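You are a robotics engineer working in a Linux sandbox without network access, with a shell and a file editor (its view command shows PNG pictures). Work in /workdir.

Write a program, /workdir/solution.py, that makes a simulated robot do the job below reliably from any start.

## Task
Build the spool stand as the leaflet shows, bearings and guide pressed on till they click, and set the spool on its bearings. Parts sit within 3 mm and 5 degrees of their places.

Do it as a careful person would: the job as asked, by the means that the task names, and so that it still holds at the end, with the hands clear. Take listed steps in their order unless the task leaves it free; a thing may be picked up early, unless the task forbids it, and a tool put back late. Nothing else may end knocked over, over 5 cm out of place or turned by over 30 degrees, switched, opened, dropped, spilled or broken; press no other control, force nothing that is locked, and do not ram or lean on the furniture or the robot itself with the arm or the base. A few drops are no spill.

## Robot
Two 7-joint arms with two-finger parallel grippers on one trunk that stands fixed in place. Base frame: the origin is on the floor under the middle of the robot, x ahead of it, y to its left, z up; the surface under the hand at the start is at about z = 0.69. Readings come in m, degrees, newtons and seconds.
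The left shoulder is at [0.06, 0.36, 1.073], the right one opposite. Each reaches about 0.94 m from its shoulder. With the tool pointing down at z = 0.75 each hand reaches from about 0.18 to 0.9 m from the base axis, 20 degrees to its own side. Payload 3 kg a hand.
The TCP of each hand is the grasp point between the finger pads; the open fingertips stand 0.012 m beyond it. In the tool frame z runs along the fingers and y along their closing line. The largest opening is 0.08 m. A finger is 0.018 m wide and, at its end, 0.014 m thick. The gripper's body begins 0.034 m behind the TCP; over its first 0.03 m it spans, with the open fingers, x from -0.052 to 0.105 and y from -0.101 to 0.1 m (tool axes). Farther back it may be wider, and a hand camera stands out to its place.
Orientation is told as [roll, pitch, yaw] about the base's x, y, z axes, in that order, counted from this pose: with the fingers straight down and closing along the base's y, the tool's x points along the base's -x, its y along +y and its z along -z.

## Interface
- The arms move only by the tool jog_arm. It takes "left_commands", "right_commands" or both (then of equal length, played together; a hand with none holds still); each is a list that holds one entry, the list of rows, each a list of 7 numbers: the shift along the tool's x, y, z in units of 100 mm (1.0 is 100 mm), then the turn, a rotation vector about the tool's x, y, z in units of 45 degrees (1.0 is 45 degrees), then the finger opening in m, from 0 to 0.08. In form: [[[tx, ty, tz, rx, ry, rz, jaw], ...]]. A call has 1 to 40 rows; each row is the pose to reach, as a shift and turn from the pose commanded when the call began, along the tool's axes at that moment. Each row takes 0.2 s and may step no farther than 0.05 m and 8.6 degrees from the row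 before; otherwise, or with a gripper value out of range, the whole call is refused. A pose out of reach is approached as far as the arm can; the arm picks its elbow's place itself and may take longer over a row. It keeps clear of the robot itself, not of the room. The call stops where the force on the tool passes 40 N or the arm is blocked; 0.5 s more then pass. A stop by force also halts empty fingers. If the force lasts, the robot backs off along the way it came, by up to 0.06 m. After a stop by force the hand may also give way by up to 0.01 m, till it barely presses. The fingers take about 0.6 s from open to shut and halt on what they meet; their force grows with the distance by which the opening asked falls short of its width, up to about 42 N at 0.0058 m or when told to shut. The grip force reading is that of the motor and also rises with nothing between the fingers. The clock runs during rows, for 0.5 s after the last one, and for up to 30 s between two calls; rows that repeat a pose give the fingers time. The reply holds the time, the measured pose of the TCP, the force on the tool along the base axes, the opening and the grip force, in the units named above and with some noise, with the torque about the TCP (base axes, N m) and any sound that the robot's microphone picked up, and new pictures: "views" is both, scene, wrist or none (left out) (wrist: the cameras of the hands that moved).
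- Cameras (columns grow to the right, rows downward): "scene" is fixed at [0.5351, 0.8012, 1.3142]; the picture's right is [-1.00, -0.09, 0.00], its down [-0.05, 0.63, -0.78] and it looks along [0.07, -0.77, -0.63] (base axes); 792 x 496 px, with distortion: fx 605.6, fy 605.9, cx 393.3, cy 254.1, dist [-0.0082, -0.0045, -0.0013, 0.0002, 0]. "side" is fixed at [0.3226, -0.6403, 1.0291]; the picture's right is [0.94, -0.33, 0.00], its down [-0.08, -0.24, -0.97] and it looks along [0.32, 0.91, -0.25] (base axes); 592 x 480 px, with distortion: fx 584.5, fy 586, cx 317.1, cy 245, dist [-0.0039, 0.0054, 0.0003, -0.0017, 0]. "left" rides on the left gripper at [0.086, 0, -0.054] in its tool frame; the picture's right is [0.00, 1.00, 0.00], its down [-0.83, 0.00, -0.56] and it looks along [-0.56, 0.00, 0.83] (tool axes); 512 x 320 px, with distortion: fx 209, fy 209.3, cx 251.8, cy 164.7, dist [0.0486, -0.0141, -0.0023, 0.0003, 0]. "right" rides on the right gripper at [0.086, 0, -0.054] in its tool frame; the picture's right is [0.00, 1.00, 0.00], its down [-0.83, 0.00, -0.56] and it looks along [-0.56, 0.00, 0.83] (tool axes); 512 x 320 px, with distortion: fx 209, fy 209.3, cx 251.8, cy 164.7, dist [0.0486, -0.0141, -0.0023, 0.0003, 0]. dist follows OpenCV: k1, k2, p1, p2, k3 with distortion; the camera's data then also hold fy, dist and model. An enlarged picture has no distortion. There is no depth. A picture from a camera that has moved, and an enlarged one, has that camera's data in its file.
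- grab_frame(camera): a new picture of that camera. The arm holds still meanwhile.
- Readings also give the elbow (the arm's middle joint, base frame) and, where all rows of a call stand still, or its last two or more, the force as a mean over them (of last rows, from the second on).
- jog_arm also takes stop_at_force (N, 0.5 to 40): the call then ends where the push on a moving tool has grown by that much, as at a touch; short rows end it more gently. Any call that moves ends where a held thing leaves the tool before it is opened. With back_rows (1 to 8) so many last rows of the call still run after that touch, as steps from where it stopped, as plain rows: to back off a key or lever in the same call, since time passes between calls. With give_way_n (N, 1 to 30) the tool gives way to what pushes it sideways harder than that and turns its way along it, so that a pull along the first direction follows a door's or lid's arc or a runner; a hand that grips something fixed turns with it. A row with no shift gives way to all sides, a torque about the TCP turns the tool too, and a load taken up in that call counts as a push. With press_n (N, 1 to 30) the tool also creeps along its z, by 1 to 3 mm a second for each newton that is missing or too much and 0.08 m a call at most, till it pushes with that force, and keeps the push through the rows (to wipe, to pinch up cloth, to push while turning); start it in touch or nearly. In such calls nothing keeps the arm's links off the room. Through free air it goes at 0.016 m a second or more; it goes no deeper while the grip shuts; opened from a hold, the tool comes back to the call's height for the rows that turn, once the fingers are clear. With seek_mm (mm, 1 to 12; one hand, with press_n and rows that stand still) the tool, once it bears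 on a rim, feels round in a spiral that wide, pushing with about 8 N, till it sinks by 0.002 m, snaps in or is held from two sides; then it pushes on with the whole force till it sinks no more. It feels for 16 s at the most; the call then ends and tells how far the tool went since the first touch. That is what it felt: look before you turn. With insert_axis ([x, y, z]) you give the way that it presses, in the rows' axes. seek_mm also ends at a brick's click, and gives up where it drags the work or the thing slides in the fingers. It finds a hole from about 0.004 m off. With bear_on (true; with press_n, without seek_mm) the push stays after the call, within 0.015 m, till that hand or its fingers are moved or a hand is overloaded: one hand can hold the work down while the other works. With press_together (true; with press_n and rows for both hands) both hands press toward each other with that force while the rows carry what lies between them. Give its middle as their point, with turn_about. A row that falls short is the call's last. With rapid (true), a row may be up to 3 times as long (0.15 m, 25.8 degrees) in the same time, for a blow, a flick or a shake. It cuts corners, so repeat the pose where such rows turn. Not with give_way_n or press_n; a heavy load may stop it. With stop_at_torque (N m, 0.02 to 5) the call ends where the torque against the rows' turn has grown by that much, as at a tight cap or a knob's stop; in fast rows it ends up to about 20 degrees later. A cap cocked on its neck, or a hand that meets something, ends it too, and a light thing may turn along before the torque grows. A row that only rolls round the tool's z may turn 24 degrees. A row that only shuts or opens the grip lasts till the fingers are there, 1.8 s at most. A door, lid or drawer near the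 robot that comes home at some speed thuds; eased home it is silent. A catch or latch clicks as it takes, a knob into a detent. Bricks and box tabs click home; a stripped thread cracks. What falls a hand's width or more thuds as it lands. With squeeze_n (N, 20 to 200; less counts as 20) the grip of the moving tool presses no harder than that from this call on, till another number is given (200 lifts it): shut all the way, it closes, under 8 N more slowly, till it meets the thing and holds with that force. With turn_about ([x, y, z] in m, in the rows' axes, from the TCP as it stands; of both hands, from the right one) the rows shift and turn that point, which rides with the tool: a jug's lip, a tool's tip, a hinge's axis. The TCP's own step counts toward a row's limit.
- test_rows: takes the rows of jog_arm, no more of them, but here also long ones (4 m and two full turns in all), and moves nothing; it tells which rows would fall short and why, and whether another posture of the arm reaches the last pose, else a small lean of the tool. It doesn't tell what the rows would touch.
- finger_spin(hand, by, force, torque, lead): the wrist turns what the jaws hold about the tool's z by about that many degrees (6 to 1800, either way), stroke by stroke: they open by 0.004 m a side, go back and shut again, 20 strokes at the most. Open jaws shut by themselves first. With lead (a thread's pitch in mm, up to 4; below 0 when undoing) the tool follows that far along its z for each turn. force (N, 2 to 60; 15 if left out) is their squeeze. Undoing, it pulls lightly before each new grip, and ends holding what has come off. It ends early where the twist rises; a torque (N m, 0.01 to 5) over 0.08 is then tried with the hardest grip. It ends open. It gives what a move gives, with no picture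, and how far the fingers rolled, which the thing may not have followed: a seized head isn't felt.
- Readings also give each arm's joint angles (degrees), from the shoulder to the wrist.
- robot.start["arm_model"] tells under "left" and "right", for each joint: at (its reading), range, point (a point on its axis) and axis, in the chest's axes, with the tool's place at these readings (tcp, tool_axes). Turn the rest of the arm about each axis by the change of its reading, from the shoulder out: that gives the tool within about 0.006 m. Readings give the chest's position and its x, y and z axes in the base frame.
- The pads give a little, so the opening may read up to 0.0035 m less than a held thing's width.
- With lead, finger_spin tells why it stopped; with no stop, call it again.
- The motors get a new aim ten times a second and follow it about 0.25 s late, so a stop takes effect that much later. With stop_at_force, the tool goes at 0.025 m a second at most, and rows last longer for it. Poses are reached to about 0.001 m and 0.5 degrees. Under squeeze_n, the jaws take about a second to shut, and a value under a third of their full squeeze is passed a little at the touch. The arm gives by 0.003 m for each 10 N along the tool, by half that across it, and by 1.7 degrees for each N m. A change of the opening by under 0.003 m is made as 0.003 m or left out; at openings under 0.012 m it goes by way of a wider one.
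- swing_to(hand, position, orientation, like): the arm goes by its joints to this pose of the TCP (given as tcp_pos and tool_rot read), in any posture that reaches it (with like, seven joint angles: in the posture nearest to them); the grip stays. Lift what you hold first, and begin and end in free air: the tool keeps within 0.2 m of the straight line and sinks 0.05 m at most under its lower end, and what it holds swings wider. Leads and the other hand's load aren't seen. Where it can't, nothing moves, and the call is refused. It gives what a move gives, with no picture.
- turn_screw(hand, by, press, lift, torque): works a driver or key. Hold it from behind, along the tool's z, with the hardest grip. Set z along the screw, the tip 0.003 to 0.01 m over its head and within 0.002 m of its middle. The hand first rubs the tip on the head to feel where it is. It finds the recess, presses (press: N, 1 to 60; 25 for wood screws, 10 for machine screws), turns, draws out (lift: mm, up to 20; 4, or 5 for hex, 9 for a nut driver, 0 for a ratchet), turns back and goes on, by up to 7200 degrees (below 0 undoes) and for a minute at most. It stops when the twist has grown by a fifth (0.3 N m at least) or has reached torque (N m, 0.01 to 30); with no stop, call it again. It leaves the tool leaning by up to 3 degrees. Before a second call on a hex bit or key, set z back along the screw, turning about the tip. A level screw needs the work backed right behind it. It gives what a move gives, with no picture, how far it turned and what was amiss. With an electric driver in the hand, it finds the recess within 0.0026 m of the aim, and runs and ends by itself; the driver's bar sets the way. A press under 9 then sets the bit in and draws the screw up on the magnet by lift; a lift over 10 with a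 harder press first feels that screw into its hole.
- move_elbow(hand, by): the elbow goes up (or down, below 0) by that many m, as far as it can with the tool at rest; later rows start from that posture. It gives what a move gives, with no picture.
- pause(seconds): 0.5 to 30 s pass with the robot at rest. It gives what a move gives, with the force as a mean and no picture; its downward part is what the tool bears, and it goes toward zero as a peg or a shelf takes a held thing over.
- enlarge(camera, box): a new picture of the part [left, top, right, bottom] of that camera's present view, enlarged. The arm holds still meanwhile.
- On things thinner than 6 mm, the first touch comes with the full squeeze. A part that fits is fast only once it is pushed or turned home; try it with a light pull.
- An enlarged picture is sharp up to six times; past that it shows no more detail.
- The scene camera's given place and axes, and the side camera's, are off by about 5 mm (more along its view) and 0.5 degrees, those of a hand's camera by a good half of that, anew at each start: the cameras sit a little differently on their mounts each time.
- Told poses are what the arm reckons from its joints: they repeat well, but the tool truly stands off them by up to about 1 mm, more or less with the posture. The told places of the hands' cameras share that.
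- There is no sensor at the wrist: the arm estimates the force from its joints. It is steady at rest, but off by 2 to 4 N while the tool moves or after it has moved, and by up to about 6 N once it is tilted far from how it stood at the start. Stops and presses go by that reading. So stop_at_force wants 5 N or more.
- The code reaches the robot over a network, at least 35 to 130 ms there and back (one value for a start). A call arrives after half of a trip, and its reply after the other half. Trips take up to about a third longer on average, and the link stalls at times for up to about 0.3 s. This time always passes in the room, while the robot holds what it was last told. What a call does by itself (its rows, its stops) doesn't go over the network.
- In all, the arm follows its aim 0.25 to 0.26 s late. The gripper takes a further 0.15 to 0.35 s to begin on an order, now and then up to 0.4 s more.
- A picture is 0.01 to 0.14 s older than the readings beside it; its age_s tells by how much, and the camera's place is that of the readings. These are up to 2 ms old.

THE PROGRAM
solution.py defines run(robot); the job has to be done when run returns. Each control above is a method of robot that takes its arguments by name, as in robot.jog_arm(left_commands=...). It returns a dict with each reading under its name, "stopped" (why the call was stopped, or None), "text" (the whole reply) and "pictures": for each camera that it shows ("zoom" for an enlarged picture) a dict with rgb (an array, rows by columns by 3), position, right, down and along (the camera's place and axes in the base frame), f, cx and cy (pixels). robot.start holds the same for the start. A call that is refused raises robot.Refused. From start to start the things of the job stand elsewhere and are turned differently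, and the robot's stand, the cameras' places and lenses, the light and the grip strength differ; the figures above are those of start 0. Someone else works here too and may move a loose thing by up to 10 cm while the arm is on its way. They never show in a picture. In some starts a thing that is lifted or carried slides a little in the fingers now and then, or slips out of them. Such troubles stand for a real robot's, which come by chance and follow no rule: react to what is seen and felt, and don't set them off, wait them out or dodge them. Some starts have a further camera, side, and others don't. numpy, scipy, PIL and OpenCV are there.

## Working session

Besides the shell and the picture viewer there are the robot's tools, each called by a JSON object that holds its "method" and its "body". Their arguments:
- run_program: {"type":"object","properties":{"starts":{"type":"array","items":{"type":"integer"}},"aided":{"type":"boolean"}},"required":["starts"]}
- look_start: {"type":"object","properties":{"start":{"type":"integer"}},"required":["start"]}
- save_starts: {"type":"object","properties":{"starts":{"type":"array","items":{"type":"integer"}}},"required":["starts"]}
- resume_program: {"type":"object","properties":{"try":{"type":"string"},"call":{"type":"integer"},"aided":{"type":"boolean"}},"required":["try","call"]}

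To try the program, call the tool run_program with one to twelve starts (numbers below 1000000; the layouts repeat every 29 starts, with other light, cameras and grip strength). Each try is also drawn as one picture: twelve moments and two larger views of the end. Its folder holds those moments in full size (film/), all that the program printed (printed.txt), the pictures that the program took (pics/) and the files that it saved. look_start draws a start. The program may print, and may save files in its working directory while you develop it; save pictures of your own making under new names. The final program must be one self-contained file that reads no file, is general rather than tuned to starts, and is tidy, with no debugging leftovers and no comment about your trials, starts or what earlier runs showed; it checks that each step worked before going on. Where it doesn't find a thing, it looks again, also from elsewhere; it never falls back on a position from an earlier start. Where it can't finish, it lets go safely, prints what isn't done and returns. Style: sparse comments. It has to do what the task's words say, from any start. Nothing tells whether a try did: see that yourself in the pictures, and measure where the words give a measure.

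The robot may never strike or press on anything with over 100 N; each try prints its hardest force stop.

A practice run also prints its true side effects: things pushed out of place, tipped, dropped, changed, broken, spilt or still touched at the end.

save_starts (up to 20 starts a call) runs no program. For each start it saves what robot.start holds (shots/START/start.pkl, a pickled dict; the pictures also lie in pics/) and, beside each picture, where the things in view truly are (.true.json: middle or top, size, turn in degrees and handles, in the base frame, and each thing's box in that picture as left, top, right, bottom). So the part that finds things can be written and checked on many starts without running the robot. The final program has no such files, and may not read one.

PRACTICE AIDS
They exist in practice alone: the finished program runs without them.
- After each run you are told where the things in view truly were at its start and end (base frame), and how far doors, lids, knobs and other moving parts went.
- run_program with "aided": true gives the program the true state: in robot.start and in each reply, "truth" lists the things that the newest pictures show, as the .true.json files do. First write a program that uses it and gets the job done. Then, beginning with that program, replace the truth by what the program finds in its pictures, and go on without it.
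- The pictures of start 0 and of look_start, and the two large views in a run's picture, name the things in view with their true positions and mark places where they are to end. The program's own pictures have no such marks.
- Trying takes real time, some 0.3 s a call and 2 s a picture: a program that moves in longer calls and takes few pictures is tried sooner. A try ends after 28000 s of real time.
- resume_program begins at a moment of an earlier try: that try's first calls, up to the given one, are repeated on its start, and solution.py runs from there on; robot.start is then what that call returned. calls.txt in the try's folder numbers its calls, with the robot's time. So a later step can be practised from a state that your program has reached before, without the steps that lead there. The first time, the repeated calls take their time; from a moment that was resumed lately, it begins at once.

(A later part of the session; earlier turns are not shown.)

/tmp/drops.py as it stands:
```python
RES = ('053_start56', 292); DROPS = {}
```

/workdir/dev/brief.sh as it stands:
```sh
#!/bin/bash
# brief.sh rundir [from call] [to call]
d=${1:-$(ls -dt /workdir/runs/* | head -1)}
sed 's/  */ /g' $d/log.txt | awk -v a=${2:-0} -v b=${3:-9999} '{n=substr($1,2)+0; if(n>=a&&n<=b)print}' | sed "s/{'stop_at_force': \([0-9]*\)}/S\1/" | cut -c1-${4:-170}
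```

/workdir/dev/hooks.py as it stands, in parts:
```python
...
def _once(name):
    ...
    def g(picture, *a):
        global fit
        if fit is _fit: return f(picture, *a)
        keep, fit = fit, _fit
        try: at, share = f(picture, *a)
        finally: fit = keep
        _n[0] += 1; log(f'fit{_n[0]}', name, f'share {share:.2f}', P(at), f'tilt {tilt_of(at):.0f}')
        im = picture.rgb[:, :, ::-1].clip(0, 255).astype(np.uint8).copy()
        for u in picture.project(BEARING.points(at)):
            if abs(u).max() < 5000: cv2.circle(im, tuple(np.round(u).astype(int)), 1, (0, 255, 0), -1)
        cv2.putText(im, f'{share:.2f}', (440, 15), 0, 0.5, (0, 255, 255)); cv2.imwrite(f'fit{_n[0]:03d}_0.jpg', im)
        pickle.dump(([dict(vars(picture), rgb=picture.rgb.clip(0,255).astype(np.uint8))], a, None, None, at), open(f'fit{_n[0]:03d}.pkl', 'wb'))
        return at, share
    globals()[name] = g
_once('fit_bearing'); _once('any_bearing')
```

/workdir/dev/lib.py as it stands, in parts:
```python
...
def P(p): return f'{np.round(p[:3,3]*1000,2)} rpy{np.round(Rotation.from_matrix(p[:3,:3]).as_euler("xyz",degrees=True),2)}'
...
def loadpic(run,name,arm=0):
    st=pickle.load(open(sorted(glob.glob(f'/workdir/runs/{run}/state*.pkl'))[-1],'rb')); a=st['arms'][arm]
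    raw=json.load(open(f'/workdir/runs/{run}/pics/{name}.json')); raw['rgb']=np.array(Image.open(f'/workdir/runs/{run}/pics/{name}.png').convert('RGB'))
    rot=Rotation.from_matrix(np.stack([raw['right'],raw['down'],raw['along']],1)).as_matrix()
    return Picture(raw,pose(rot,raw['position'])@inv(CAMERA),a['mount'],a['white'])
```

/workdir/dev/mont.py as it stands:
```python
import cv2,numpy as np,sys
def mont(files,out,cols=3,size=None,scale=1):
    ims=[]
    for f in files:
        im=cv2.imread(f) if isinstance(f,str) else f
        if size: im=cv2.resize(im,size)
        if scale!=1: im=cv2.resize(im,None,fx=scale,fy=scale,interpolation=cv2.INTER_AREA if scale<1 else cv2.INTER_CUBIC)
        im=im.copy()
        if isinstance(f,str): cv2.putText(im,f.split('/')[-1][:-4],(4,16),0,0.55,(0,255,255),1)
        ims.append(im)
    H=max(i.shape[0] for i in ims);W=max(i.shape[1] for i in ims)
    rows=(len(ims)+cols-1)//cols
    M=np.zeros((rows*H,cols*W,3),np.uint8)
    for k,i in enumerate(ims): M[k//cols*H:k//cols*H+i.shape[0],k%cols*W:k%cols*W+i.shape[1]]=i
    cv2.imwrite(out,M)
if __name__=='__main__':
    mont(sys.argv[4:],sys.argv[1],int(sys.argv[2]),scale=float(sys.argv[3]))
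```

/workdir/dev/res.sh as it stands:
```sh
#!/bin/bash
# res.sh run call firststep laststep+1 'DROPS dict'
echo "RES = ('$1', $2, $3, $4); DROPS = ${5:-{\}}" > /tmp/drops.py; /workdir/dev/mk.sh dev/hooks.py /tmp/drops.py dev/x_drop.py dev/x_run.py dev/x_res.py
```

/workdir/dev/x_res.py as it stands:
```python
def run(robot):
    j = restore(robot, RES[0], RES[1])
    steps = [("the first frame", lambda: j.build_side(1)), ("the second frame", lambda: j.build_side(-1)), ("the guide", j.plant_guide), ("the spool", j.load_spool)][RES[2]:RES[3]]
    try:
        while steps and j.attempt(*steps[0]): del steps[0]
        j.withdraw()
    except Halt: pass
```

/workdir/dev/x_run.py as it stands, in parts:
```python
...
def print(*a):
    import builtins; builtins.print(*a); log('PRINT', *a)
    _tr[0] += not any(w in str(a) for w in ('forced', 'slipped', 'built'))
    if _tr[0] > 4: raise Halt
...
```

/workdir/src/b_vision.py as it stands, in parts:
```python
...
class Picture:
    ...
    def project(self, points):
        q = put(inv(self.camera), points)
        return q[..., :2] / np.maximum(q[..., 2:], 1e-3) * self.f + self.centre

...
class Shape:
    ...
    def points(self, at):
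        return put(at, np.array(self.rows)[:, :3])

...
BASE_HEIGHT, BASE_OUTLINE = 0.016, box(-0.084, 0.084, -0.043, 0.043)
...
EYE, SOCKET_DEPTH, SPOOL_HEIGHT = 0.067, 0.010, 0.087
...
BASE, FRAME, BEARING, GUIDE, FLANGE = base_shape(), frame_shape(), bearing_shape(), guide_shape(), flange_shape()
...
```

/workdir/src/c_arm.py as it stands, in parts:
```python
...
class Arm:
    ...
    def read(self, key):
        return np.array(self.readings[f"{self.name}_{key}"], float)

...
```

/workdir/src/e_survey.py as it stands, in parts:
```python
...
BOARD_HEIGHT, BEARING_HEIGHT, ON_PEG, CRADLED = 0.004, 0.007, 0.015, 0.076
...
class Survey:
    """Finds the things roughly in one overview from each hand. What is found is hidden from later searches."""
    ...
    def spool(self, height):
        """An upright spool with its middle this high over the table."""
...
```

```bash
cd /workdir; dev/brief.sh runs/055_start56 300 345 170
```

```text
[300] jog r t=708.3 [692.2 -53.3 900.4] [ 0. 0. 30.1] F [-1.8 -2.8 2.2] w 0.08 q [16 89 2] 
[301] fit6 None share 0.44 [697.22 -48.31 724.83] rpy[2.09 1.53 0.03] moved [ 4.91 5. 11.83] [2.09 1.53 0. ]
[301] fit7 None share 0.25 [719.01 -46.81 707.63] rpy[ -9.27 -21.06 7. ] moved [-9.23 16.43 -1.01] [33.02 17.33 0. ]
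[301] fit8 None share 1.00 [703.15 -45.12 721.49] rpy[-1.83 7.27 -3.11] moved [-9.64 7.15 13.18] [37.95 28.01 0. ]
[301] fit9 None share 1.00 [703.14 -45.12 721.5 ] rpy[-1.79 7.29 -2.79] moved [-5.17 7.93 10.73] [38.33 7.95 0. ]
[301] fit10 None share 0.15 [695.79 -59.63 717.4 ] rpy[-32.27 18.04 -6.77] moved [-4.05 0.62 -4.43] [ 9.19 -0.38 0. ]
[301] fit11 None share 0.20 [693.25 -54.7 721.57] rpy[-45.88 35.43 -15.2 ] moved [-0.6 3.07 -0.56] [ 0.53 -1.06 -0. ]
[301] fit12 None share 1.00 [703.16 -45.11 721.46] rpy[-1.66 7.28 -2.02] moved [-13.31 2.29 15.35] [17.97 47.52 0. ]
[301] fit13 None share 1.00 [703.15 -45.11 721.48] rpy[-1.61 7.3 -1.68] moved [-9.83 2.87 11.34] [18.28 27.5 -0. ]
[301] fit14 None share 1.00 [703.13 -45.11 721.5 ] rpy[-1.58 7.33 -1.4 ] moved [-5.17 3.27 8.76] [18.49 7.49 0. ]
[301] fit15 None share 1.00 [703.12 -45.12 721.52] rpy[-1.55 7.36 -1.15] moved [0.08 3.46 7.91] [ 18.63 -12.51 -0. ]
[301] fit16 None share 0.27 [690.69 -51.41 718.66] rpy[-17.69 33.16 -5.83] moved [-1.69 -0.13 -2.96] [ 4.58 -6.25 -0. ]
[301] fit17 None share 0.99 [703.16 -45.1 721.46] rpy[-1.47 7.32 -0.61] moved [-13.29 -1.79 15.17] [-1.56 47.32 0. ]
[301] fit18 None share 0.99 [703.15 -45.11 721.47] rpy[-1.44 7.34 -0.34] moved [-9.82 -1.79 11.11] [-1.45 27.34 0. ]
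[301] fit19 None share 0.99 [703.14 -45.11 721.48] rpy[-1.41 7.36 -0.09] moved [-5.16 -1.8 8.48] [-1.4 7.36 0. ]
[301] fit20 None share 1.00 [703.13 -45.12 721.51] rpy[-1.38 7.38 0.16] moved [ 0.09 -1.8 7.61] [ -1.42 -12.62 0. ]
[301] fit21 None share 0.30 [695.75 -43.22 714.06] rpy[ 1.15 23.08 -0.2 ] moved [ 4.49 0.09 -1.88] [ 1.25 -16.92 -0. ]
[301] fit22 None share 0.35 [720.53 -37.17 732.78] rpy[ 36.1 -49.2 -16.74] moved [ 6.66 3.36 11.09] [ 6.47 -11.76 0. ]
[301] fit23 None share 1.00 [703.17 -45.11 721.45] rpy[-1.24 7.38 1. ] moved [-9.6 -6.25 12.51] [-21.15 27.49 -0. ]
[301] fit24 None share 1.00 [703.16 -45.11 721.47] rpy[-1.22 7.4 1.23] moved [-5.15 -6.66 9.96] [-21.27 7.54 0. ]
[301] fit25 None share 1.00 [703.15 -45.11 721.49] rpy[-1.19 7.42 1.47] moved [-0.1 -6.86 9.1 ] [-21.43 -12.41 0. ]
[301] fit26 None share 0.19 [689.94 -35.74 716.67] rpy[21.08 37.66 7.86] moved [-1.07 -1.07 -4.68] [-2.37 -1.45 -0. ]
[301] fit27 None share 0.31 [712.9 -36.68 722.63] rpy[ 26.74 -26.05 -7.32] moved [-5.82 -3.78 9. ] [-15.58 12.65 0. ]
[301] fit28 None share 1.00 [703.17 -45.1 721.44] rpy[-1.04 7.4 2.43] moved [-9.22 -9.94 15.4 ] [-40.84 27.97 0. ]
[301] fit29 None share 1.00 [703.15 -45.1 721.46] rpy[-1.01 7.42 2.63] moved [ -5.15 -10.71 13.01] [-41.12 8.04 -0. ]
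[301] fit30 None share 1.00 [703.14 -45.11 721.49] rpy[-0.98 7.44 2.88] moved [ -0.51 -11.11 12.19] [-41.44 -11.87 0. ]
[301] fit31 None share 0.18 [693.71 -31.03 716.63] rpy[36.62 34.07 13.86] moved [ 2.87 -5.19 -3.53] [-9.02 -2.82 -0. ]
[301] fit32 None share 0.31 [713.07 -47.65 719.99] rpy[ -7.37 -10.67 2.08] moved [-10.5 22.82 -3.03] [33.13 28.91 0. ]
[301] fit33 None share 1.00 [703.13 -45.13 721.54] rpy[-1.84 7.29 -3.12] moved [-7.66 22.63 0.75] [37.93 28.03 0. ]
[301] fit34 None share 1.00 [703.11 -45.13 721.55] rpy[-1.8 7.31 -2.8 ] moved [ 2.39 22.77 -0.25] [38.32 7.98 0. ]
[301] fit35 None share 0.16 [695.32 -61.96 722.76] rpy[-34.48 16.56 -5.55] moved [ 6.4 9.28 -9.92] [ 6.62 -2.26 -0. ]
[301] fit36 None share 0.19 [691.27 -59.83 731.69] rpy[-46.22 35.38 -15.13] moved [ 8.57 5.83 -2.07] [ 0.15 -1.14 -0. ]
[301] fit37 None share 1.00 [703.14 -45.12 721.51] rpy[-1.68 7.3 -2.03] moved [-18.3 12.87 -0.81] [17.96 47.55 -0. ]
[301] fit38 None share 1.00 [703.12 -45.12 721.53] rpy[-1.62 7.33 -1.69] moved [-8.47 13.38 -5.56] [18.27 27.53 0. ]
[301] fit39 None share 1.00 [703.11 -45.13 721.54] rpy[-1.59 7.35 -1.4 ] moved [ 2.39 13.45 -6.64] [18.48 7.52 0. ]
[301] fit40 None share 1.00 [703.1 -45.13 721.57] rpy[-1.56 7.38 -1.16] moved [12.95 13.07 -3.92] [ 18.62 -12.48 -0. ]
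[301] fit41 None share 0.26 [690.66 -51.58 719.07] rpy[-17.98 33.21 -5.83] moved [14.71 8.43 -9.39] [ 4.29 -6.21 -0. ]
[301] fit42 None share 0.37 [711.51 -42.04 732.15] rpy[ 16.36 -37.05 0.54] moved [-5.78 5.59 -0.67] [16.69 2.99 -0. ]
[301] fit43 None share 0.99 [703.13 -45.12 721.52] rpy[-1.45 7.36 -0.34] moved [-8.85 2.51 -8.34] [-1.46 27.37 0. ]
[301] fit44 None share 0.99 [703.12 -45.12 721.53] rpy[-1.42 7.38 -0.09] moved [ 2.39 2.5 -9.46] [-1.41 7.39 0. ]
[301] fit45 None share 1.00 [703.1 -45.13 721.56] rpy[-1.4 7.41 0.16] moved [13.33 2.5 -6.67] [ -1.43 -12.59 0. ]
[301] fit46 None share 1.00 [703.1 -45.14 721.58] rpy[-1.36 7.44 0.42] moved [22.66 2.49 -0.31] [ -1.49 -32.56 -0. ]
[301] fit47 None share 0.43 [710.27 -42.25 735.74] rpy[ 22.75 -36.36 -7.13] moved [-4.78 -1.78 2.33] [-0.26 2.88 -0. ]
[301] fit48 None share 1.00 [703.15 -45.12 721.5 ] rpy[-1.25 7.4 1. ] moved [-8.76 -8.67 -7.27] [-21.17 27.52 0. ]
[301] fit49 None share 1.00 [703.14 -45.12 721.52] rpy[-1.23 7.43 1.23] moved [ 2.41 -8.75 -8.38] [-21.28 7.57 -0. ]
[301] fit50 None share 1.00 [703.12 -45.13 721.54] rpy[-1.2 7.45 1.48] moved [13.28 -8.38 -5.62] [-21.44 -12.38 -0. ]
[301] fit51 None share 1.00 [703.11 -45.13 721.57] rpy[-1.16 7.47 1.77] moved [22.53 -7.58 0.67] [-21.67 -32.32 0. ]
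[301] fit52 None share 0.32 [712.13 -38.96 727.13] rpy[ 25.86 -28.89 -9.79] moved [ -8.96 -11.69 -3.65] [-17.64 9.06 -0. ]
[301] fit53 None share 0.32 [712.44 -38.39 726.36] rpy[ 27.29 -25.2 -12.06] moved [ 1.27 -11.65 -6.13] [-16.09 -8.33 0. ]
[301] fit54 None share 1.00 [703.13 -45.11 721.51] rpy[-1.02 7.44 2.64] moved [ 2.41 -18.96 -3.51] [-41.13 8.07 0. ]
[301] fit55 None share 1.00 [703.12 -45.12 721.53] rpy[-0.99 7.47 2.89] moved [ 12.76 -18.23 -0.89] [-41.45 -11.85 0. ]
[301] fit56 None share 0.16 [688.46 -30.17 730.32] rpy[35.51 34.2 14.04] moved [ 8.38 -3.19 -7.59] [-10.25 -2.61 0. ]
[301] fit57 None share 0.20 [706.54 -59.42 742.9 ] rpy[-34.98 -29.29 9.06] moved [-8.46 14.38 -5.35] [ 8.13 9.1 -0. ]
[301] fit58 None share 0.26 [701.48 -55.73 733.62] rpy[-24.37 -11.49 2.41] moved [-4.66 22.21 -9.27] [15.95 8.19 0. ]
[301] fit59 None share 0.27 [701.94 -51.19 726.38] rpy[-14.94 1.22 -0.64] moved [ 8.8 29.9 -11.46] [25.06 1.39 0. ]
[301] fit60 None share 0.16 [693.03 -69.12 741.07] rpy[-37.04 16.92 -5.79] moved [11.61 6.28 -9.82] [ 4.12 -1.84 -0. ]
[301] fit61 None share 0.10 [683.72 -74.48 759.73] rpy[-50.35 38.32 -19.23] moved [ 4.99 -8.13 -2.61] [-1.52 3.27 -0. ]
[301] fit62 None share 1.00 [703.11 -45.13 721.56] rpy[-1.69 7.32 -2.04] moved [-23.29 23.44 -16.97] [17.94 47.57 0. ]
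[301] fit63 None share 0.40 [703.55 -45.77 722.91] rpy[-3.48 -2.21 -0.16] moved [ -6.29 22.87 -21.64] [16.5 17.82 0. ]
[301] fit64 None share 1.00 [703.09 -45.14 721.59] rpy[-1.6 7.38 -1.41] moved [ 9.95 23.63 -22.04] [18.46 7.54 0. ]
[301] fit65 None share 1.00 [703.08 -45.15 721.61] rpy[-1.57 7.41 -1.16] moved [ 25.82 22.68 -15.76] [ 18.6 -12.46 0. ]
[301] fit66 None share 0.22 [689.74 -52.59 721.87] rpy[-18.38 33.55 -5.95] moved [ 29. 15.56 -14.96] [ 3.95 -5.85 0. ]
[301] fit67 None share 0.42 [710.11 -42.34 736.34] rpy[ 18.37 -38.88 0.23] moved [ -9.92 9.6 -15.22] [18.52 1.14 0. ]
[301] fit68 None share 0.56 [703.44 -45.19 721.53] rpy[-1.15 4.28 -0.24] moved [ -7.59 6.75 -27.94] [-1.16 24.28 0. ]
[301] fit69 None share 0.99 [703.1 -45.14 721.58] rpy[-1.43 7.41 -0.09] moved [ 9.95 6.81 -27.41] [-1.42 7.41 0. ]
[301] fit70 None share 1.00 [703.08 -45.14 721.6 ] rpy[-1.41 7.44 0.16] moved [ 26.58 6.8 -20.95] [ -1.44 -12.57 -0. ]
[301] fit71 None share 1.00 [703.08 -45.15 721.63] rpy[-1.37 7.47 0.42] moved [39.99 6.79 -9.2 ] [ -1.5 -32.53 -0. ]
[301] fit72 None share 0.42 [710.14 -42.34 736.29] rpy[ 22.97 -36.63 -7.27] moved [-10.53 -4.16 -16.09] [-0.12 2.59 -0. ]
[301] fit73 None share 1.00 [703.13 -45.13 721.54] rpy[-1.27 7.42 1. ] moved [ -7.92 -11.09 -27.06] [-21.18 27.54 -0. ]
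[301] fit74 None share 1.00 [703.11 -45.13 721.56] rpy[-1.24 7.45 1.23] moved [ 9.97 -10.85 -26.72] [-21.29 7.59 -0. ]
[301] fit75 None share 1.00 [703.1 -45.14 721.59] rpy[-1.21 7.47 1.48] moved [ 26.66 -9.9 -20.33] [-21.45 -12.35 0. ]
[301] fit76 None share 1.00 [703.08 -45.14 721.61] rpy[-1.17 7.5 1.77] moved [40.14 -8.3 -8.68] [-21.68 -32.29 0. ]
[301] fit77 None share 0.42 [710.08 -42.34 736.47] rpy[ 27.07 -34.06 -14.2 ] moved [ -9.98 -17.32 -12.23] [-18.77 2.65 -0. ]
[301] fit78 None share 0.42 [710.18 -42.29 736.06] rpy[ 28.9 -32.23 -17.79] moved [ 3.63 -17.17 -13.97] [-17.16 -17.01 -0. ]
[301] fit79 None share 0.29 [697.09 -39.14 736.84] rpy[38.84 1.5 1.23] moved [ 3.94 -12.79 -12.16] [-1.18 1.94 0. ]
[301] fit80 None share 0.26 [694.8 -37.2 736.86] rpy[39.24 9.29 -0.91] moved [ 14.32 -10.59 -10.72] [ -0.39 -11.87 -0. ]
[301] fit81 None share 0.19 [682.06 -29.19 746.82] rpy[37.98 33.36 13.03] moved [ 11.37 0.3 -10.84] [-7.2 -3.8 0. ]
[301] >> pick right toppled spool 0.07 
[302] jog r t=712.2 [692.2 -53.4 900.3] [ 0. 0. 30.1] F [-1.8 -2.8 2.1] w 0.08 q [16 89 2] 
[303] jog r t=717.0 [657. -51.3 783.5] [ 0. 0.5 96.9] F [-1.9 -2.5 2.6] w 0.0701 q [ 25 95 -52] 
[304] fit82 None share 0.71 [704.34 -44.65 721.33] rpy[-1.2 7. -3.1] moved [1.17 0.53 0. ] [ 0.62 -0.27 -0. ]
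[304] fit83 None share 0.10 [726.08 -63.53 740.97] rpy[-52.95 -37.67 18.39] moved [ 9.28 -8.27 -1.83] [-4.64 -2.34 0. ]
[304] fit84 None share 0.10 [712.83 -57.99 732.88] rpy[-39.56 -15.48 4.45] moved [ 1.2 -2.37 4.31] [ 1.23 3.77 -0. ]
[304] fit85 None share 0.00 [706.09 -59.33 726.68] rpy[-40. 0. 0.] moved [0. 0. 0.] [0. 0. 0.]
[304] fit86 None share 0.00 [698.85 -59.02 727.95] rpy[-41.53 18.34 -7.01] moved [0. 0. 0.] [0. 0. 0.]
[304] fit87 None share 0.16 [685.72 -60.36 730.36] rpy[-52.02 36.23 -16.24] moved [-4.02 0.53 -6.02] [-5. 0.1 0. ]
[304] fit88 None share 0.21 [724.41 -58.19 726.08] rpy[-18.56 -20.81 0.47] moved [ 1.04 -5. -5.77] [ 1.22 19.48 -0. ]
[304] fit89 None share 0.70 [704.32 -44.66 721.34] rpy[-1. 7.03 -1.48] moved [-9.36 7.47 3.34] [18.89 27.21 0. ]
[304] fit90 None share 0.70 [704.32 -44.66 721.34] rpy[-0.98 7.04 -1.3 ] moved [-1.77 7.74 1.39] [19.08 7.19 0. ]
[304] fit91 None share 0.15 [695.53 -52.52 721.48] rpy[-13.4 15.94 -2.46] moved [-1.81 0.77 -3.3 ] [ 7.07 -3.81 0. ]
[304] fit92 None share 0.11 [691.9 -50.02 729.36] rpy[-21.54 41.91 -10.16] moved [-0.86 1.19 1.73] [ 3.38 3.15 -0. ]
[304] fit93 None share 0.32 [709.29 -40.39 721.5 ] rpy[5.63 0.42 2.07] moved [-12.2 4.16 3.48] [ 6.11 40.49 -0. ]
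[304] fit94 None share 0.68 [704.33 -44.65 721.3 ] rpy[-0.85 7.03 -0.2 ] moved [-9.51 -0.1 2. ] [-0.86 27.03 0. ]
[304] fit95 None share 0.69 [704.32 -44.64 721.31] rpy[-0.85 7.02 -0.05] moved [-1.77 -0.1 0.01] [-0.84 7.02 0. ]
[304] fit96 None share 0.69 [704.32 -44.64 721.31] rpy[-0.83 7.03 0.1 ] moved [ 6.2 -0.09 0.8 ] [ -0.84 -12.97 0. ]
[304] fit97 None share 0.20 [692.21 -43.32 721.96] rpy[-0.14 25.89 0.02] moved [ 3.73 1.23 -3.03] [ -0.15 -14.11 -0. ]
[304] fit98 None share 0.32 [709.39 -40.37 721.48] rpy[5.67 0.35 2.19] moved [-12.31 -3.63 3.4 ] [-13.82 40.67 -0. ]
[304] fit99 None share 0.71 [704.34 -44.63 721.3 ] rpy[-0.7 7.03 1.07] moved [-9.35 -7.68 3.36] [-20.61 27.16 0. ]
[304] fit100 None share 0.70 [704.33 -44.65 721.32] rpy[-0.69 7.05 1.2 ] moved [-1.76 -7.95 1.44] [-20.73 7.19 -0. ]
[304] fit101 None share 0.21 [699.25 -43.72 730.03] rpy[ 7.54 17.08 2.97] moved [-1.6 -4.41 7.86] [-13.08 -2.58 -0. ]
[304] fit102 None share 0.24 [695.02 -37.62 724.72] rpy[10.67 21.56 2.32] moved [ 4.62 -0.91 -0.06] [ -9.94 -18.27 -0. ]
[304] fit103 None share 0.24 [712.86 -37.17 738.66] rpy[ 27.25 -17.36 -0.39] moved [ 0.27 0.88 11.55] [-12.32 23.45 0. ]
[304] fit104 None share 0.30 [706.89 -41.21 721.73] rpy[4.85 4.01 2.56] moved [ -6.74 -11.73 4.62] [-34.92 24.65 0. ]
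[304] fit105 None share 0.52 [704.03 -43.95 721.16] rpy[0.15 7.1 2.6 ] moved [ -2.06 -14.41 4.89] [-39.96 7.72 -0. ]
[304] fit106 None share 0.22 [698.65 -34.84 730.65] rpy[23.64 17.9 6.71] moved [-1.59 -1.99 4.86] [-17.8 -0.52 -0. ]
[304] fit107 None share 0.27 [695.95 -31.8 726.42] rpy[20.9 20.87 4.51] moved [ 5.54 -2.94 -0.36] [-20.27 -18.46 -0. ]
[304] fit108 None share 0.17 [716.56 -72.69 753.01] rpy[-36.04 -30.23 9.88] moved [ 6.27 -4.86 1.99] [ 7.47 7.92 -0. ]
[304] fit109 None share 0.13 [707.29 -71.51 747.22] rpy[-32.05 -10.42 0.9 ] moved [ 1.53 -2.84 4.6 ] [ 7.94 9.89 -0. ]
[304] fit110 None share 0.00 [700.39 -72.71 740.4 ] rpy[-40. 0. 0.] moved [0. 0. 0.] [0. 0. 0.]
[304] fit111 None share 0.00 [693.15 -72.4 741.68] rpy[-41.53 18.34 -7.01] moved [0. 0. 0.] [0. 0. 0.]
[304] fit112 None share 0.14 [688.78 -78.38 742.45] rpy[-50.67 36.7 -16.9 ] moved [ 4.78 -4.07 -4.5 ] [-3.25 0.81 -0. ]
[304] fit113 None share 0.18 [716.57 -68.64 744.87] rpy[-26.32 -32.91 5.04] moved [ 2.92 -4.08 0.1 ] [-4.5 6.73 0. ]
[304] fit114 None share 0.69 [704.37 -44.64 721.29] rpy[-0.97 7.03 -1.47] moved [-7.76 25.04 -6.23] [18.92 27.21 0. ]
[304] fit115 None share 0.70 [704.31 -44.67 721.36] rpy[-0.99 7.04 -1.31] moved [ 3.92 25. -6.92] [19.07 7.19 0. ]
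[304] fit116 None share 0.70 [704.3 -44.68 721.37] rpy[-0.97 7.04 -1.16] moved [15.17 24.51 -3.53] [ 19.2 -12.82 -0. ]
[304] fit117 None share 0.13 [689.54 -49.29 731.03] rpy[-15.82 41.24 -9.63] moved [ 7.65 17.89 -0.29] [8.74 2.38 0. ]
[304] fit118 None share 0.28 [712.49 -61.49 750.2 ] rpy[ -4.48 -26.98 -0.61] moved [ 4.24 -3.56 9.22] [-4.79 13.04 -0. ]
[304] fit119 None share 0.23 [712.45 -61.55 746.76] rpy[ -3.53 -21.34 0.04] moved [ 7.48 -3.62 8.29] [-3.51 -1.34 0. ]
[304] fit120 None share 0.69 [704.32 -44.64 721.32] rpy[-0.84 7.02 -0.05] moved [ 3.93 13.28 -13.71] [-0.84 7.02 0. ]
[304] fit121 None share 0.69 [704.31 -44.65 721.33] rpy[-0.83 7.03 0.1 ] moved [ 16.24 13.28 -10.14] [ -0.85 -12.97 -0. ]
[304] fit122 None share 0.18 [690.31 -46.63 725.73] rpy[-1.27 25.97 0.19] moved [13.04 11.3 -8.22] [ -1.37 -14.04 0. ]
[304] fit123 None share 0.17 [713.21 -37.97 728.06] rpy[ 14.23 -10.89 2. ] moved [-11.31 7.88 -12.64] [-4.94 29.66 -0. ]
[304] fit124 None share 0.71 [704.33 -44.63 721.31] rpy[-0.71 7.03 1.07] moved [ -9.39 -0.04 -15.1 ] [-20.62 27.16 0. ]
[304] fit125 None share 0.32 [700.79 -45.56 731.48] rpy[8.66 8.51 2.18] moved [ 0.41 2.54 -6.17] [-11.48 8.8 -0. ]
[304] fit126 None share 0.18 [698.78 -44.25 730.93] rpy[13.44 15.08 2.18] moved [ 8.38 3.69 -5.98] [-6.95 -4.71 0. ]
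[304] fit127 None share 0.17 [692.21 -41.55 734.5 ] rpy[25.45 34.06 5.74] moved [10.42 7.07 -4.02] [ 3.24 -5.44 0. ]
[304] fit128 None share 0.48 [709.32 -42.47 755.88] rpy[ 42.99 -23.16 -1.31] moved [2.2 8.71 7.43] [ 3.42 18.27 0. ]
[304] fit129 None share 0.48 [709.23 -42.46 755.94] rpy[ 44.79 -18.36 -7.03] moved [5.89 9.55 9.01] [ 3.25 -0.03 0. ]
[304] fit130 None share 0.29 [705.47 -39.87 740.07] rpy[27.43 0.51 0.34] moved [ 5.08 2.3 -2.36] [-12.57 0.62 -0. ]
[304] fit131 None share 0.18 [695.64 -44.58 735.59] rpy[38.4 21.64 9.95] moved [ 4.13 -4.41 -2.83] [-4.14 4.3 -0. ]
[304] fit132 None share 0.22 [689.35 -44.14 742.28] rpy[46.07 36.95 17.17] moved [ 3.83 -1.08 -0.32] [-1.51 1.13 -0. ]
[304] fit133 None share 0.12 [707.34 -92.07 758.88] rpy[-44.8 -29.16 7.59] moved [-2.45 -5.67 -3.81] [-2.46 10.04 -0. ]
[304] fit134 None share 0.11 [709.24 -82.27 755.09] rpy[-34.14 -14.06 3.54] moved [ 7.2 3.74 -0.32] [6.42 5.43 0. ]
[304] fit135 None share 0.10 [700.55 -87.75 750.16] rpy[-35.86 5.21 -4.06] moved [ 5.87 1.29 -4.11] [ 4.32 6.6 -0. ]
[304] fit136 None share 0.00 [687.44 -85.78 755.41] rpy[-41.53 18.34 -7.01] moved [0. 0. 0.] [0. 0. 0.]
[304] fit137 None share 0.00 [681.11 -84.88 759.08] rpy[-46.97 36.17 -16.15] moved [0. 0. 0.] [0. 0. 0.]
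[304] fit138 None share 0.14 [719.48 -79.18 757.48] rpy[-25.03 -31.28 4.28] moved [ 9.16 -0.06 -5.23] [-3.61 8.48 0. ]
[304] fit139 None share 0.19 [708.66 -81.16 765.15] rpy[-11.87 -19.13 3.49] moved [10.34 -6.22 9.2 ] [ 8.91 0.47 -0. ]
[304] fit140 None share 0.28 [699.65 -65.87 739.43] rpy[-7.95 8.73 -2.18] moved [ 4.97 16.16 -5.51] [12.19 9.01 0. ]
[304] fit141 None share 0.19 [699.49 -50.39 727.26] rpy[-5.16 12.37 -1.9 ] moved [18.18 34.29 -7.56] [15.18 -7.42 -0. ]
[304] fit142 None share 0.12 [678.25 -67.25 750.83] rpy[-16.11 35.56 -6.99] moved [ 0.07 12.31 -0.93] [ 6.82 -3.67 0. ]
[304] fit143 None share 0.31 [713.14 -62.54 750.31] rpy[ -4.36 -25.52 -0.65] moved [ 0.36 8.76 -5.29] [-4.69 14.5 -0. ]
[304] fit144 None share 0.21 [708.4 -79.99 763.1 ] rpy[ -9.57 -17.43 -0.23] moved [ 9.93 -8.69 10.18] [-9.64 2.58 0. ]
[304] fit145 None share 0.23 [692.56 -61.58 739.41] rpy[-7.03 8.82 -0.54] moved [-2.12 9.73 -9.34] [-6.97 8.84 0. ]
[304] fit146 None share 0.23 [690.89 -57.19 742.57] rpy[ 1.9 16. -0.07] moved [ 6.42 14.11 -5.71] [ 1.92 -4. 0. ]
[304] fit147 None share 0.17 [681.09 -58.43 746.9 ] rpy[-2.09 38.89 0.03] moved [ 5.56 12.88 -4.77] [-2.11 -1.11 0. ]
[304] fit148 None share 0.20 [712.22 -59.5 751.69] rpy[ 5.86 -24.11 -3.94] moved [-0.52 2.78 -6. ] [-15.49 15.45 0. ]
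[304] fit149 None share 0.31 [707.88 -55.46 757.39] rpy[ 20.73 -17.38 -2.75] moved [6.65 9.3 0.62] [ 0.18 2.35 -0. ]
[304] fit150 None share 0.14 [693.52 -64.95 739.18] rpy[15.19 16.92 5.4 ] moved [-1.16 -5.17 -9.78] [-5.57 17.75 0. ]
[304] fit151 None share 0.20 [686.97 -59.59 749.77] rpy[ 6.45 19.42 3.59] moved [ 0.81 3.19 -2.87] [-14.37 -0.16 0. ]
[304] fit152 None share 0.00 [680.21 -64.07 755.41] rpy[23.89 39. 8.57] moved [0. 0. 0.] [0. 0. 0.]
[304] fit153 None share 0.46 [709.3 -43.07 757.04] rpy[ 43.47 -23.82 -1.89] moved [ -3.68 9.93 -10.39] [ 3.67 17.42 0. ]
[304] fit154 None share 0.40 [708. -55.29 758.47] rpy[ 23.24 -17.16 -6.22] moved [ 6.51 2.41 -0.71] [-18.05 1.41 -0. ]
[304] fit155 None share 0.24 [698.59 -48.05 760.77] rpy[39.92 3.39 2.84] moved [ 3.91 10.75 -0.36] [-0.16 4.42 -0. ]
[304] fit156 None share 0.19 [694.48 -47.63 758.92] rpy[37.19 13.37 2.77] moved [ 6.59 10.1 -1.09] [-3.18 -6.43 0. ]
[304] fit157 None share 0.00 [681.11 -57.73 759.08] rpy[46.97 36.17 16.15] moved [0. 0. 0.] [0. 0. 0.]
[305] jog r t=721.0 [658.3 -53.8 775. ] [ -0.3 -0.4 101.1] F [-2. -1.3 3.1] w 0.0701 q [ 26 95 -56] 
[305] >> lower right 
[306] jog r t=724.0 [659. -53.8 733.2] [ -0.3 -0.4 101.1] F [-1.5 -0.5 1.5] w 0.0701 q [ 24 93 -55] S10 
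[306] << lower 0.06
[307] jog r t=725.8 [659. -53.9 733.2] [ 0.2 -0.5 101.1] F [-1.2 -0.1 1.3] w 0.0406 q [ 24 92 -56] 
[308] jog r t=727.6 [658.4 -53.4 758.1] [ -0.1 -0.5 101.1] F [-2.2 -2.4 -4.7] w 0.0397 q [ 25 94 -56] 
[308] >> stand_spool right
[309] jog r t=736.5 [757.1 -45.6 827.4] [ 90.3 0.3 -29.9] F [-1.9 -2. -0.6] w 0.0394 q [ 73 89 -76] 
[309] >> lower right 6 0.0015
[310] jog r t=740.8 [757.5 -44.9 805.3] [ 90.3 0.3 -29.9] F [ 0.3 -0.7 1.8] w 0.0394 q [ 62 86 -79] S6 stopped in row 18 (right hand): touch
[310] << lower 9.93
[311] jog r t=742.4 [757.5 -44.9 805.2] [ 90.3 0.4 -29.9] F [ 0.5 -0.7 2.2] w 0.0704 q [ 62 86 -79] 
[312] jog r t=745.0 [ 722. -105.8 805.1] [ 90.3 0.3 -29.9] F [-0.7 -0.4 2.4] w 0.0704 q [ 61 98 -81] 
[313] jog r t=752.9 [ 420.1 -480.1 1019.9] [0.2 0.1 0.1] F [-0.4 -1.5 2.1] w 0.0704 q [ 38 152 -37] 
[313] >> spool_seated
[313] << seated False [252.97 -6.18 -33. ] rpy[ 0. 0. 50.59]
[313] >> pick left spool 0.08 
[314] jog l t=761.6 [756.5 -38.2 860. ] [ 0.1 -9.9 -29.8] F [ 0.7 0.5 -0.4] w 0.0797 q [11 64 5] 
[315] fit158 purple share 0.44 [766.48 -39.82 761.03] rpy[ -0.43 -0.39 -33.45] moved [5.52 3.39 1.03] [-0.44 -0.38 -3.45]
[315] << near 0.44 0.96 [0.01 2.61]
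[315] fit159 purple share 0.94 [769.34 -36.19 761.06] rpy[ 0.09 1.37 -29.3 ] moved [-0.28 0.02 0.43] [0.01 3.89 0.02]
[316] jog l t=764.9 [764.7 -33.3 852.6] [ 0. -12.5 -29.4] F [ 3.1 0.9 -1.2] w 0.0797 q [11 66 5] 
[316] >> lower left 
[317] jog l t=768.1 [764.9 -33.9 807.1] [ 0. -12.5 -29.4] F [ 1.6 -0.6 1.7] w 0.0797 q [10 63 5] S10 
[317] << lower -0.14
[318] jog l t=769.7 [764.7 -33.5 807.5] [ 0. -12.5 -29.3] F [ 2.3 -0.2 0.2] w 0.0459 q [11 64 5] 
[319] jog l t=771.5 [764.8 -33.4 832.3] [ 0. -12.4 -29.3] F [ 1. 0.4 -3.7] w 0.0459 q [11 65 5] 
[319] >> lower_spool
[320] jog l t=777.1 [591.3 224.6 859.9] [ 0.1 0.2 -80.2] F [ 0.9 1.1 -3.4] w 0.0459 q [ 23 127 -55] 
[320] >> see_load left
[321] fit160 purple share 0.72 [590.58 229.53 813.15] rpy[ 0.1 10.35 -80.14] moved [-0.29 0.22 0.16] [0.01 0.23 0.18]
[322] fit161 blue share 0.98 [728.05 198.36 706.64] rpy[ 0.08 0.15 -80.61] moved [0.59 1.27 0.64] [ 0.08 0.15 -0.02]
[323] jog l t=781.2 [746. 208.3 872.4] [-11.7 -0.2 -80.7] F [ 2.3 -0.7 -4.9] w 0.0459 q [ 21 75 -62] 
[324] jog l t=789.8 [727.5 205.9 844.7] [ 0.1 -0.2 -80.8] F [ 1.6 -0.4 -4. ] w 0.0459 q [ 20 94 -56] 
[325] jog l t=790.6 [727.5 206. 844.6] [ 0.1 -0.2 -80.8] F [ 1.4 -1. -4.2] w 0.0459 q [ 20 94 -56] 
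[325] >> lower left 7 0.001
[326] jog l t=793.0 [727.9 205.7 841.1] [ 0.1 -0.1 -80.8] F [ 2.3 -0.2 -3. ] w 0.0459 q [ 20 94 -56] S7 stopped in row 9 (left hand): touch
[326] << lower 8.32
[327] jog l t=794.8 [728. 205.7 841.1] [ 0.1 -0.1 -80.8] F [ 2.1 0. -0.5] w 0.08 q [ 20 94 -56] 
[328] jog l t=796.8 [727.2 205.9 891. ] [ 0.1 -0.1 -80.8] F [ 2.4 -0.5 -0.4] w 0.08 q [ 22 94 -57] 
[328] >> spool_seated
[329] jog l t=799.4 [726.5 210. 899.7] [ 0. 0. -80.5] F [2.2 0.4 0. ] w 0.08 q [ 22 94 -58] 
[330] fit162 purple share 0.99 [727.21 209.97 793.79] rpy[ 0.11 9.63 -80.74] moved [ 0.54 -0.14 -0.45] [-0.01 -0.48 -0.12]
[330] << seated True [0.41 1.07 0.79] rpy[ 0.11 9.63 -0.14]
[331] jog l t=800.8 [726.6 210.1 899.7] [ 0. 0. -80.5] F [ 2.2 0.4 -0.1] w 0.08 q [ 22 94 -58] 
[332] jog l t=802.6 [726. 210.6 960.2] [ 0. 0. -80.5] F [ 2.3 1.2 -0.4] w 0.08 q [ 23 93 -59] 
[333] mov l t=803.9 [726.1 210.1 959.8] [ 0. -0.1 -80.5] F [ 2.5 -0.5 -0.6] w 0.08 q [ 4 93 -66] {'hand': 'left', 'by': 0.2} left hand out of reach, approached as far as 
[334] jog l t=809.9 [ 450.4 500.3 1000.3] [0.2 0. 0.1] F [ 2.1 0.5 -0.9] w 0.08 q [-11 148 -16] 
[335] mov r t=811.2 [ 420.2 -480.2 1019.8] [0.2 0.1 0.1] F [-3. -3.2 0.9] w 0.0704 q [ 21 152 -28] {'hand': 'right', 'by': 0.2} right hand out of reach, approached as far
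[336] jog r t=813.7 [ 420.2 -480.1 1019.8] [0.2 0.1 0.1] F [-2.8 -3.2 0.9] w 0.0704 q [ 21 152 -28] 
```

View /workdir/runs/055_start56/film.png

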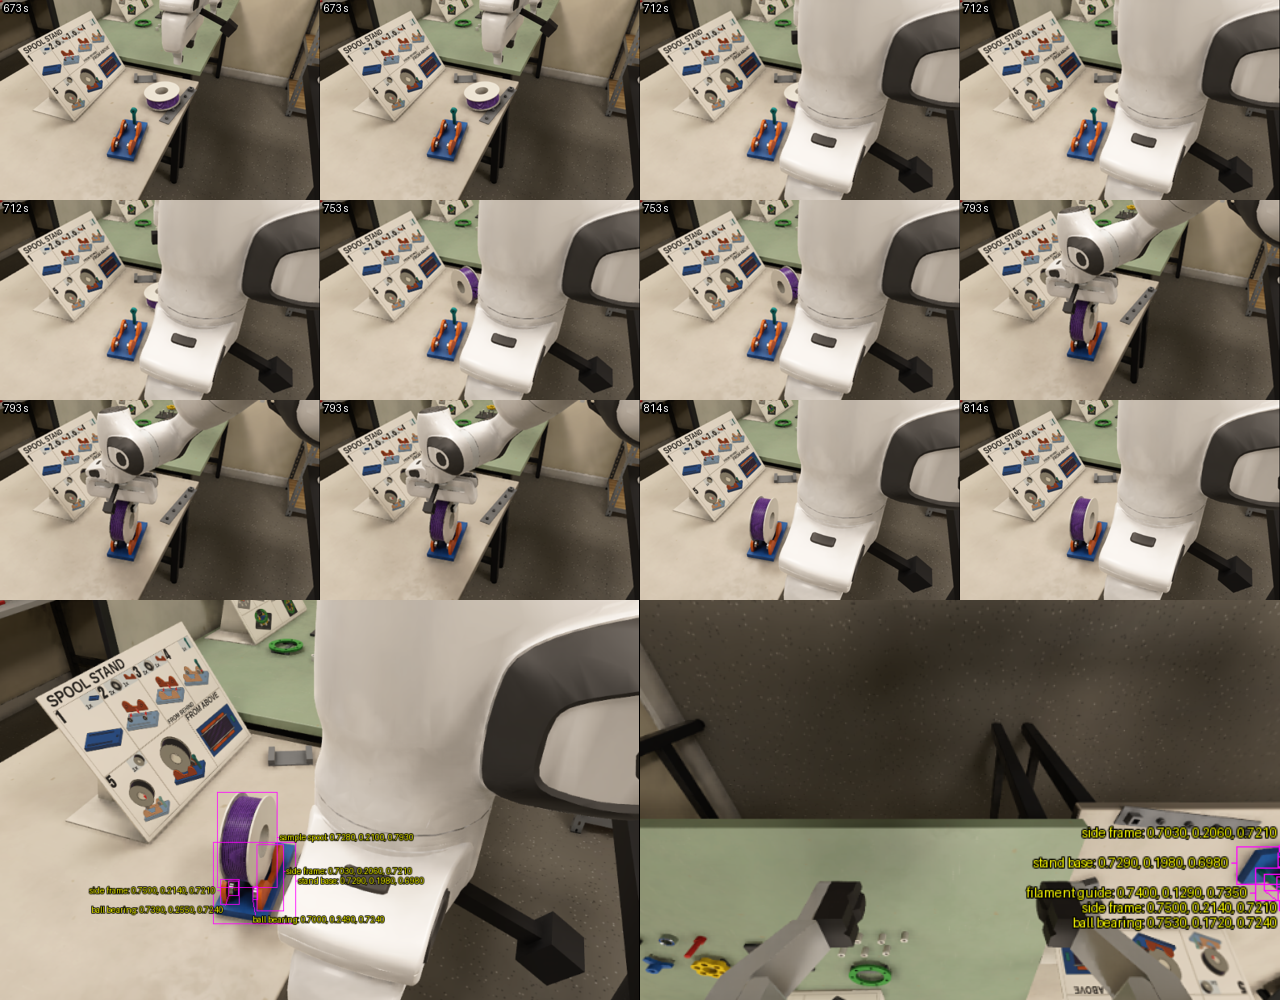

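```bash
cd /workdir/dev; python3 - <<'E'
s=open('hooks.py').read()
s=s.replace("for u in picture.project(BEARING.points(at)):","for u in picture.project((FLANGE if 'flange' in name else BEARING).points(at)):").replace("_once('fit_bearing');","_once('fit_flange'); _once('fit_bearing');")
open('hooks.py','w').write(s)
E
cat ev.sh; for r in 48 50 51 52 53 54 55 56; do echo $r $(grep -m1 ">> load_spool" ../runs/053_start$r/log.txt) $(grep -c "pick right spool" ../runs/053_start$r/log.txt); done; ./res.sh 053_start56 267 3 4 "{'spool': (4,70,1.0)}"
```

```text
#!/bin/bash
# ev.sh rundir [from] [to]: events only
sed 's/  */ /g' /workdir/runs/$1/log.txt | awk -v a=${2:-0} -v b=${3:-9999} '{n=substr($1,2)+0; if(n>=a&&n<=b)print}' | grep -E '>>|<<|ROOM|any[0-9]|FORCED|PRINT|HEARD' | grep -v -E 'lower |see_load|find_bear|>> (make_out|look_round|set_down|fetch_|fit_bear|press|insert|place_base)' | sed 's/.*HEARD/   HEARD/; s/{.heard.*} heard://' | cut -c1-${4:-150}
48 [273] >> load_spool 0
50 [352] >> load_spool 0
51 [311] >> load_spool 1
52 [270] >> load_spool 0
53 [423] >> load_spool 0
54 [272] >> load_spool 0
55 [460] >> load_spool 1
56 [267] >> load_spool 1
```

{"method": "resume_program", "body": {"try": "053_start56", "call": 267, "aided": true}}

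```text
start 56: the program ran to its end; ended at 896 s after 115 calls; force stops 0; side effects: none; picture: runs/056_start56/film.png
truly, at the start (base frame, m): stand base middle [0.79, 0.11, 0.698], turned -79.0 degrees; side frame middle [0.684, 0.156, 0.699], turned -91.0 degrees; side frame middle [0.706, 0.312, 0.699], turned -8.0 degrees; sample spool middle [0.84, -0.177, 0.766], turned 25.0 degrees; ball bearing middle [0.682, 0.016, 0.705], turned -93.0 degrees; ball bearing middle [0.678, -0.037, 0.705], turned -93.0 degrees; ball bearing middle [0.675, -0.09, 0.705], turned -93.0 degrees; ball bearing middle [0.672, -0.143, 0.705], turned -93.0 degrees; filament guide middle [0.669, -0.196, 0.733], turned -93.0 degrees; peg board middle [0.675, -0.09, 0.699], turned -93.0 degrees; spool cradle middle [0.84, -0.177, 0.698], turned 25.0 degrees
truly, at the end (base frame, m): stand base middle [0.728, 0.198, 0.698], turned -80.0 degrees; side frame middle [0.704, 0.206, 0.721], turned 100.0 degrees; side frame middle [0.75, 0.214, 0.721], turned -80.0 degrees; sample spool middle [0.727, 0.21, 0.793], turned 100.0 degrees; ball bearing middle [0.739, 0.254, 0.724], turned -79.0 degrees; ball bearing middle [0.753, 0.172, 0.724], turned -79.0 degrees; ball bearing middle [0.715, 0.165, 0.724], turned 94.0 degrees; ball bearing middle [0.701, 0.248, 0.724], turned 98.0 degrees; filament guide middle [0.74, 0.129, 0.735], turned -81.0 degrees
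the spool: forced drop of the spool
the spool: forced drop of the spool
the spool: forced drop of the spool
the spool: forced drop of the spool
the spool: the fingers touched something on their way to the spool
```

```bash
cd /workdir; dev/ev.sh 056_start56 0 9999 130 | grep -v ">> recover\|>> load_spool\|>> spool_seated"
```

```text
[267] << seated False [395.94 54.48 -27. ] rpy[ 0. 0. 107.15]
[270] >> pick right spool 0.08 
   HEARD  thud
[279] FORCED DROP spool [659.8 43.6 930.7] rpy[180. 50.3 -89.7]
[279] PRINT the spool: forced drop of the spool
[295] ROOM spool[665 96 766]-91/tilt0 base[727 199 706]-80
[295] << seated False [102.6 -78.34 -27. ] rpy[ 0. 0. -10.27]
[295] >> pick left spool 0.08 
[301] >> lower_spool
[302] FORCED DROP spool [618.1 183.5 828.2] rpy[179.8 -0.7 95.4]
[302] PRINT the spool: forced drop of the spool
[314] ROOM spool[637 166 766]-79/tilt0 base[727 199 706]-80
[314] << seated False [ 28.46 -94.27 -27. ] rpy[0. 0. 1.7]
[314] >> pick left spool 0.08 
[320] FORCED DROP spool [642.8 162.8 832.3] rpy[-179.8 0.6 101.6]
[320] PRINT the spool: forced drop of the spool
[333] ROOM spool[637 159 766]-76/tilt0 base[727 198 706]-80
[333] << seated False [ 35.09 -95.59 -27. ] rpy[0. 0. 4.53]
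[333] >> pick left spool 0.08 
[335] << near 0.24 0.94 [0.01 2.77]
[339] >> lower_spool
[345] FORCED DROP spool [727.9 209.2 846.7] rpy[-179.9 -0.4 99.7]
[345] PRINT the spool: forced drop of the spool
[357] ROOM spool[752 201 766]-77/tilt0 base[727 199 706]-80
[359] << near 0.17 0.64 [0.03 2.23]
[359] << seated False [ 4.2 0.41 -22.66] rpy[1.62 0.24 1.79]
[359] >> pick left spool 0.08 
[363] PRINT the spool: the fingers touched something on their way to the spool
[374] ROOM spool[725 209 793]-79/tilt0 base[727 199 706]-80
[376] << seated True [1.59 1.92 0.43] rpy[ 0.24 0.88 -0.01]
```

```bash
cd /workdir; dev/brief.sh runs/056_start56 352 364 170 | grep -v "jog\|mov "; grep -n "fit[0-9]* purple" runs/056_start56/log.txt | awk '$0 ~ /\[(35[0-9]|36[0-3])\]/ {print $2}' | tr '\n' ' '
```

```text
[355] fit33 purple share 0.66 [751.75 200.91 766. ] rpy[ 0. 0. -76.89] moved [-4.9 0.43 0. ] [0. 0. 5.11]
[355] fit34 purple share 0.50 [755.87 218.79 766. ] rpy[ 0. 0. -82.38] moved [-22.03 7. 0. ] [ 0. 0. -0.38]
[356] fit35 blue share 0.37 [726.5 198.85 706. ] rpy[ 0. 0. -80.19] moved [-1.02 -1.46 0. ] [ 0. 0. -0.02]
[357] ROOM spool[752 201 766]-77/tilt0 base[727 199 706]-80
[357] >> load_spool
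[357] >> spool_seated
[359] fit36 purple share 0.17 [753. 200.62 766.34] rpy[ 1.03 0.03 -75.64] moved [0.57 1.16 0.34] [1.03 0.04 1.24]
[359] << near 0.17 0.64 [0.03 2.23]
[359] fit37 purple share 0.65 [725.52 206.72 772.41] rpy[ 1.9 -0.52 -78.7 ] moved [-0.14 0.03 2.08] [ 0.28 -0.77 -0.27]
[359] << seated False [ 4.2 0.41 -22.66] rpy[1.62 0.24 1.79]
[359] >> pick left spool 0.08 
[361] fit38 purple share 0.56 [726.89 207.17 774.6 ] rpy[ 2.46 0.06 -77.69] moved [-0.31 1.52 4.22] [ 0.85 -0.16 0.72]
[362] >> lower left 
[363] << lower 7.95
[363] !! pick the fingers touched something on their way to the spool
[363] !! load_spool the fingers touched something on their way to the spool
[363] PRINT the spool: the fingers touched something on their way to the spool
[363] >> recover False
fit33 fit34 fit36 fit37 fit38 
```

```bash
cd /workdir/dev; ls ../runs/056_start56/pics | grep png | tail -12 | tr '\n' ' '; cat > t_top.py <<'E'
from lib import *
run='056_start56'; fs=[]
names=sorted(f[:-4] for f in os.listdir(f'../runs/{run}/pics') if f.endswith('png'))
for a in (-9,-4):
    s=Survey([loadpic(run,names[a],0),loadpic(run,names[a+1],1)])
    se=s.search
    def search(*a,**k):
        r=se(*a,**k); print('score',round(r[0],2),P(r[1]) if r[1] is not None else ''); return r
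    s.search=search
    for h in (0.07,CRADLED,BASE_HEIGHT+SPOOL_HEIGHT): s.spool(h)
    fs+=[f'../runs/{run}/pics/{names[a+k]}.png' for k in (0,1)]
os.system('python3 mont.py /tmp/m.png 2 1.4 '+' '.join(fs))
E
python3 t_top.py
```

```text
380_zoom.png 383_zoom.png 389_zoom.png 390_zoom.png 403_zoom.png 404_zoom.png 405_zoom.png 408_zoom.png 410_zoom.png 422_zoom.png 423_zoom.png 426_zoom.png score 0.72 [768. 192. 824.] rpy[  0.   0. -82.]
score 0.75 [760. 200. 830.] rpy[  0.   0. -78.]
score 0.8 [732. 208. 857.] rpy[  0.   0. -82.]
score 0.35 [756. 236. 824.] rpy[  0.   0. -26.]
score 0.36 [756. 228. 830.] rpy[  0.   0. -34.]
score 0.79 [732. 208. 857.] rpy[  0.   0. -82.]
```

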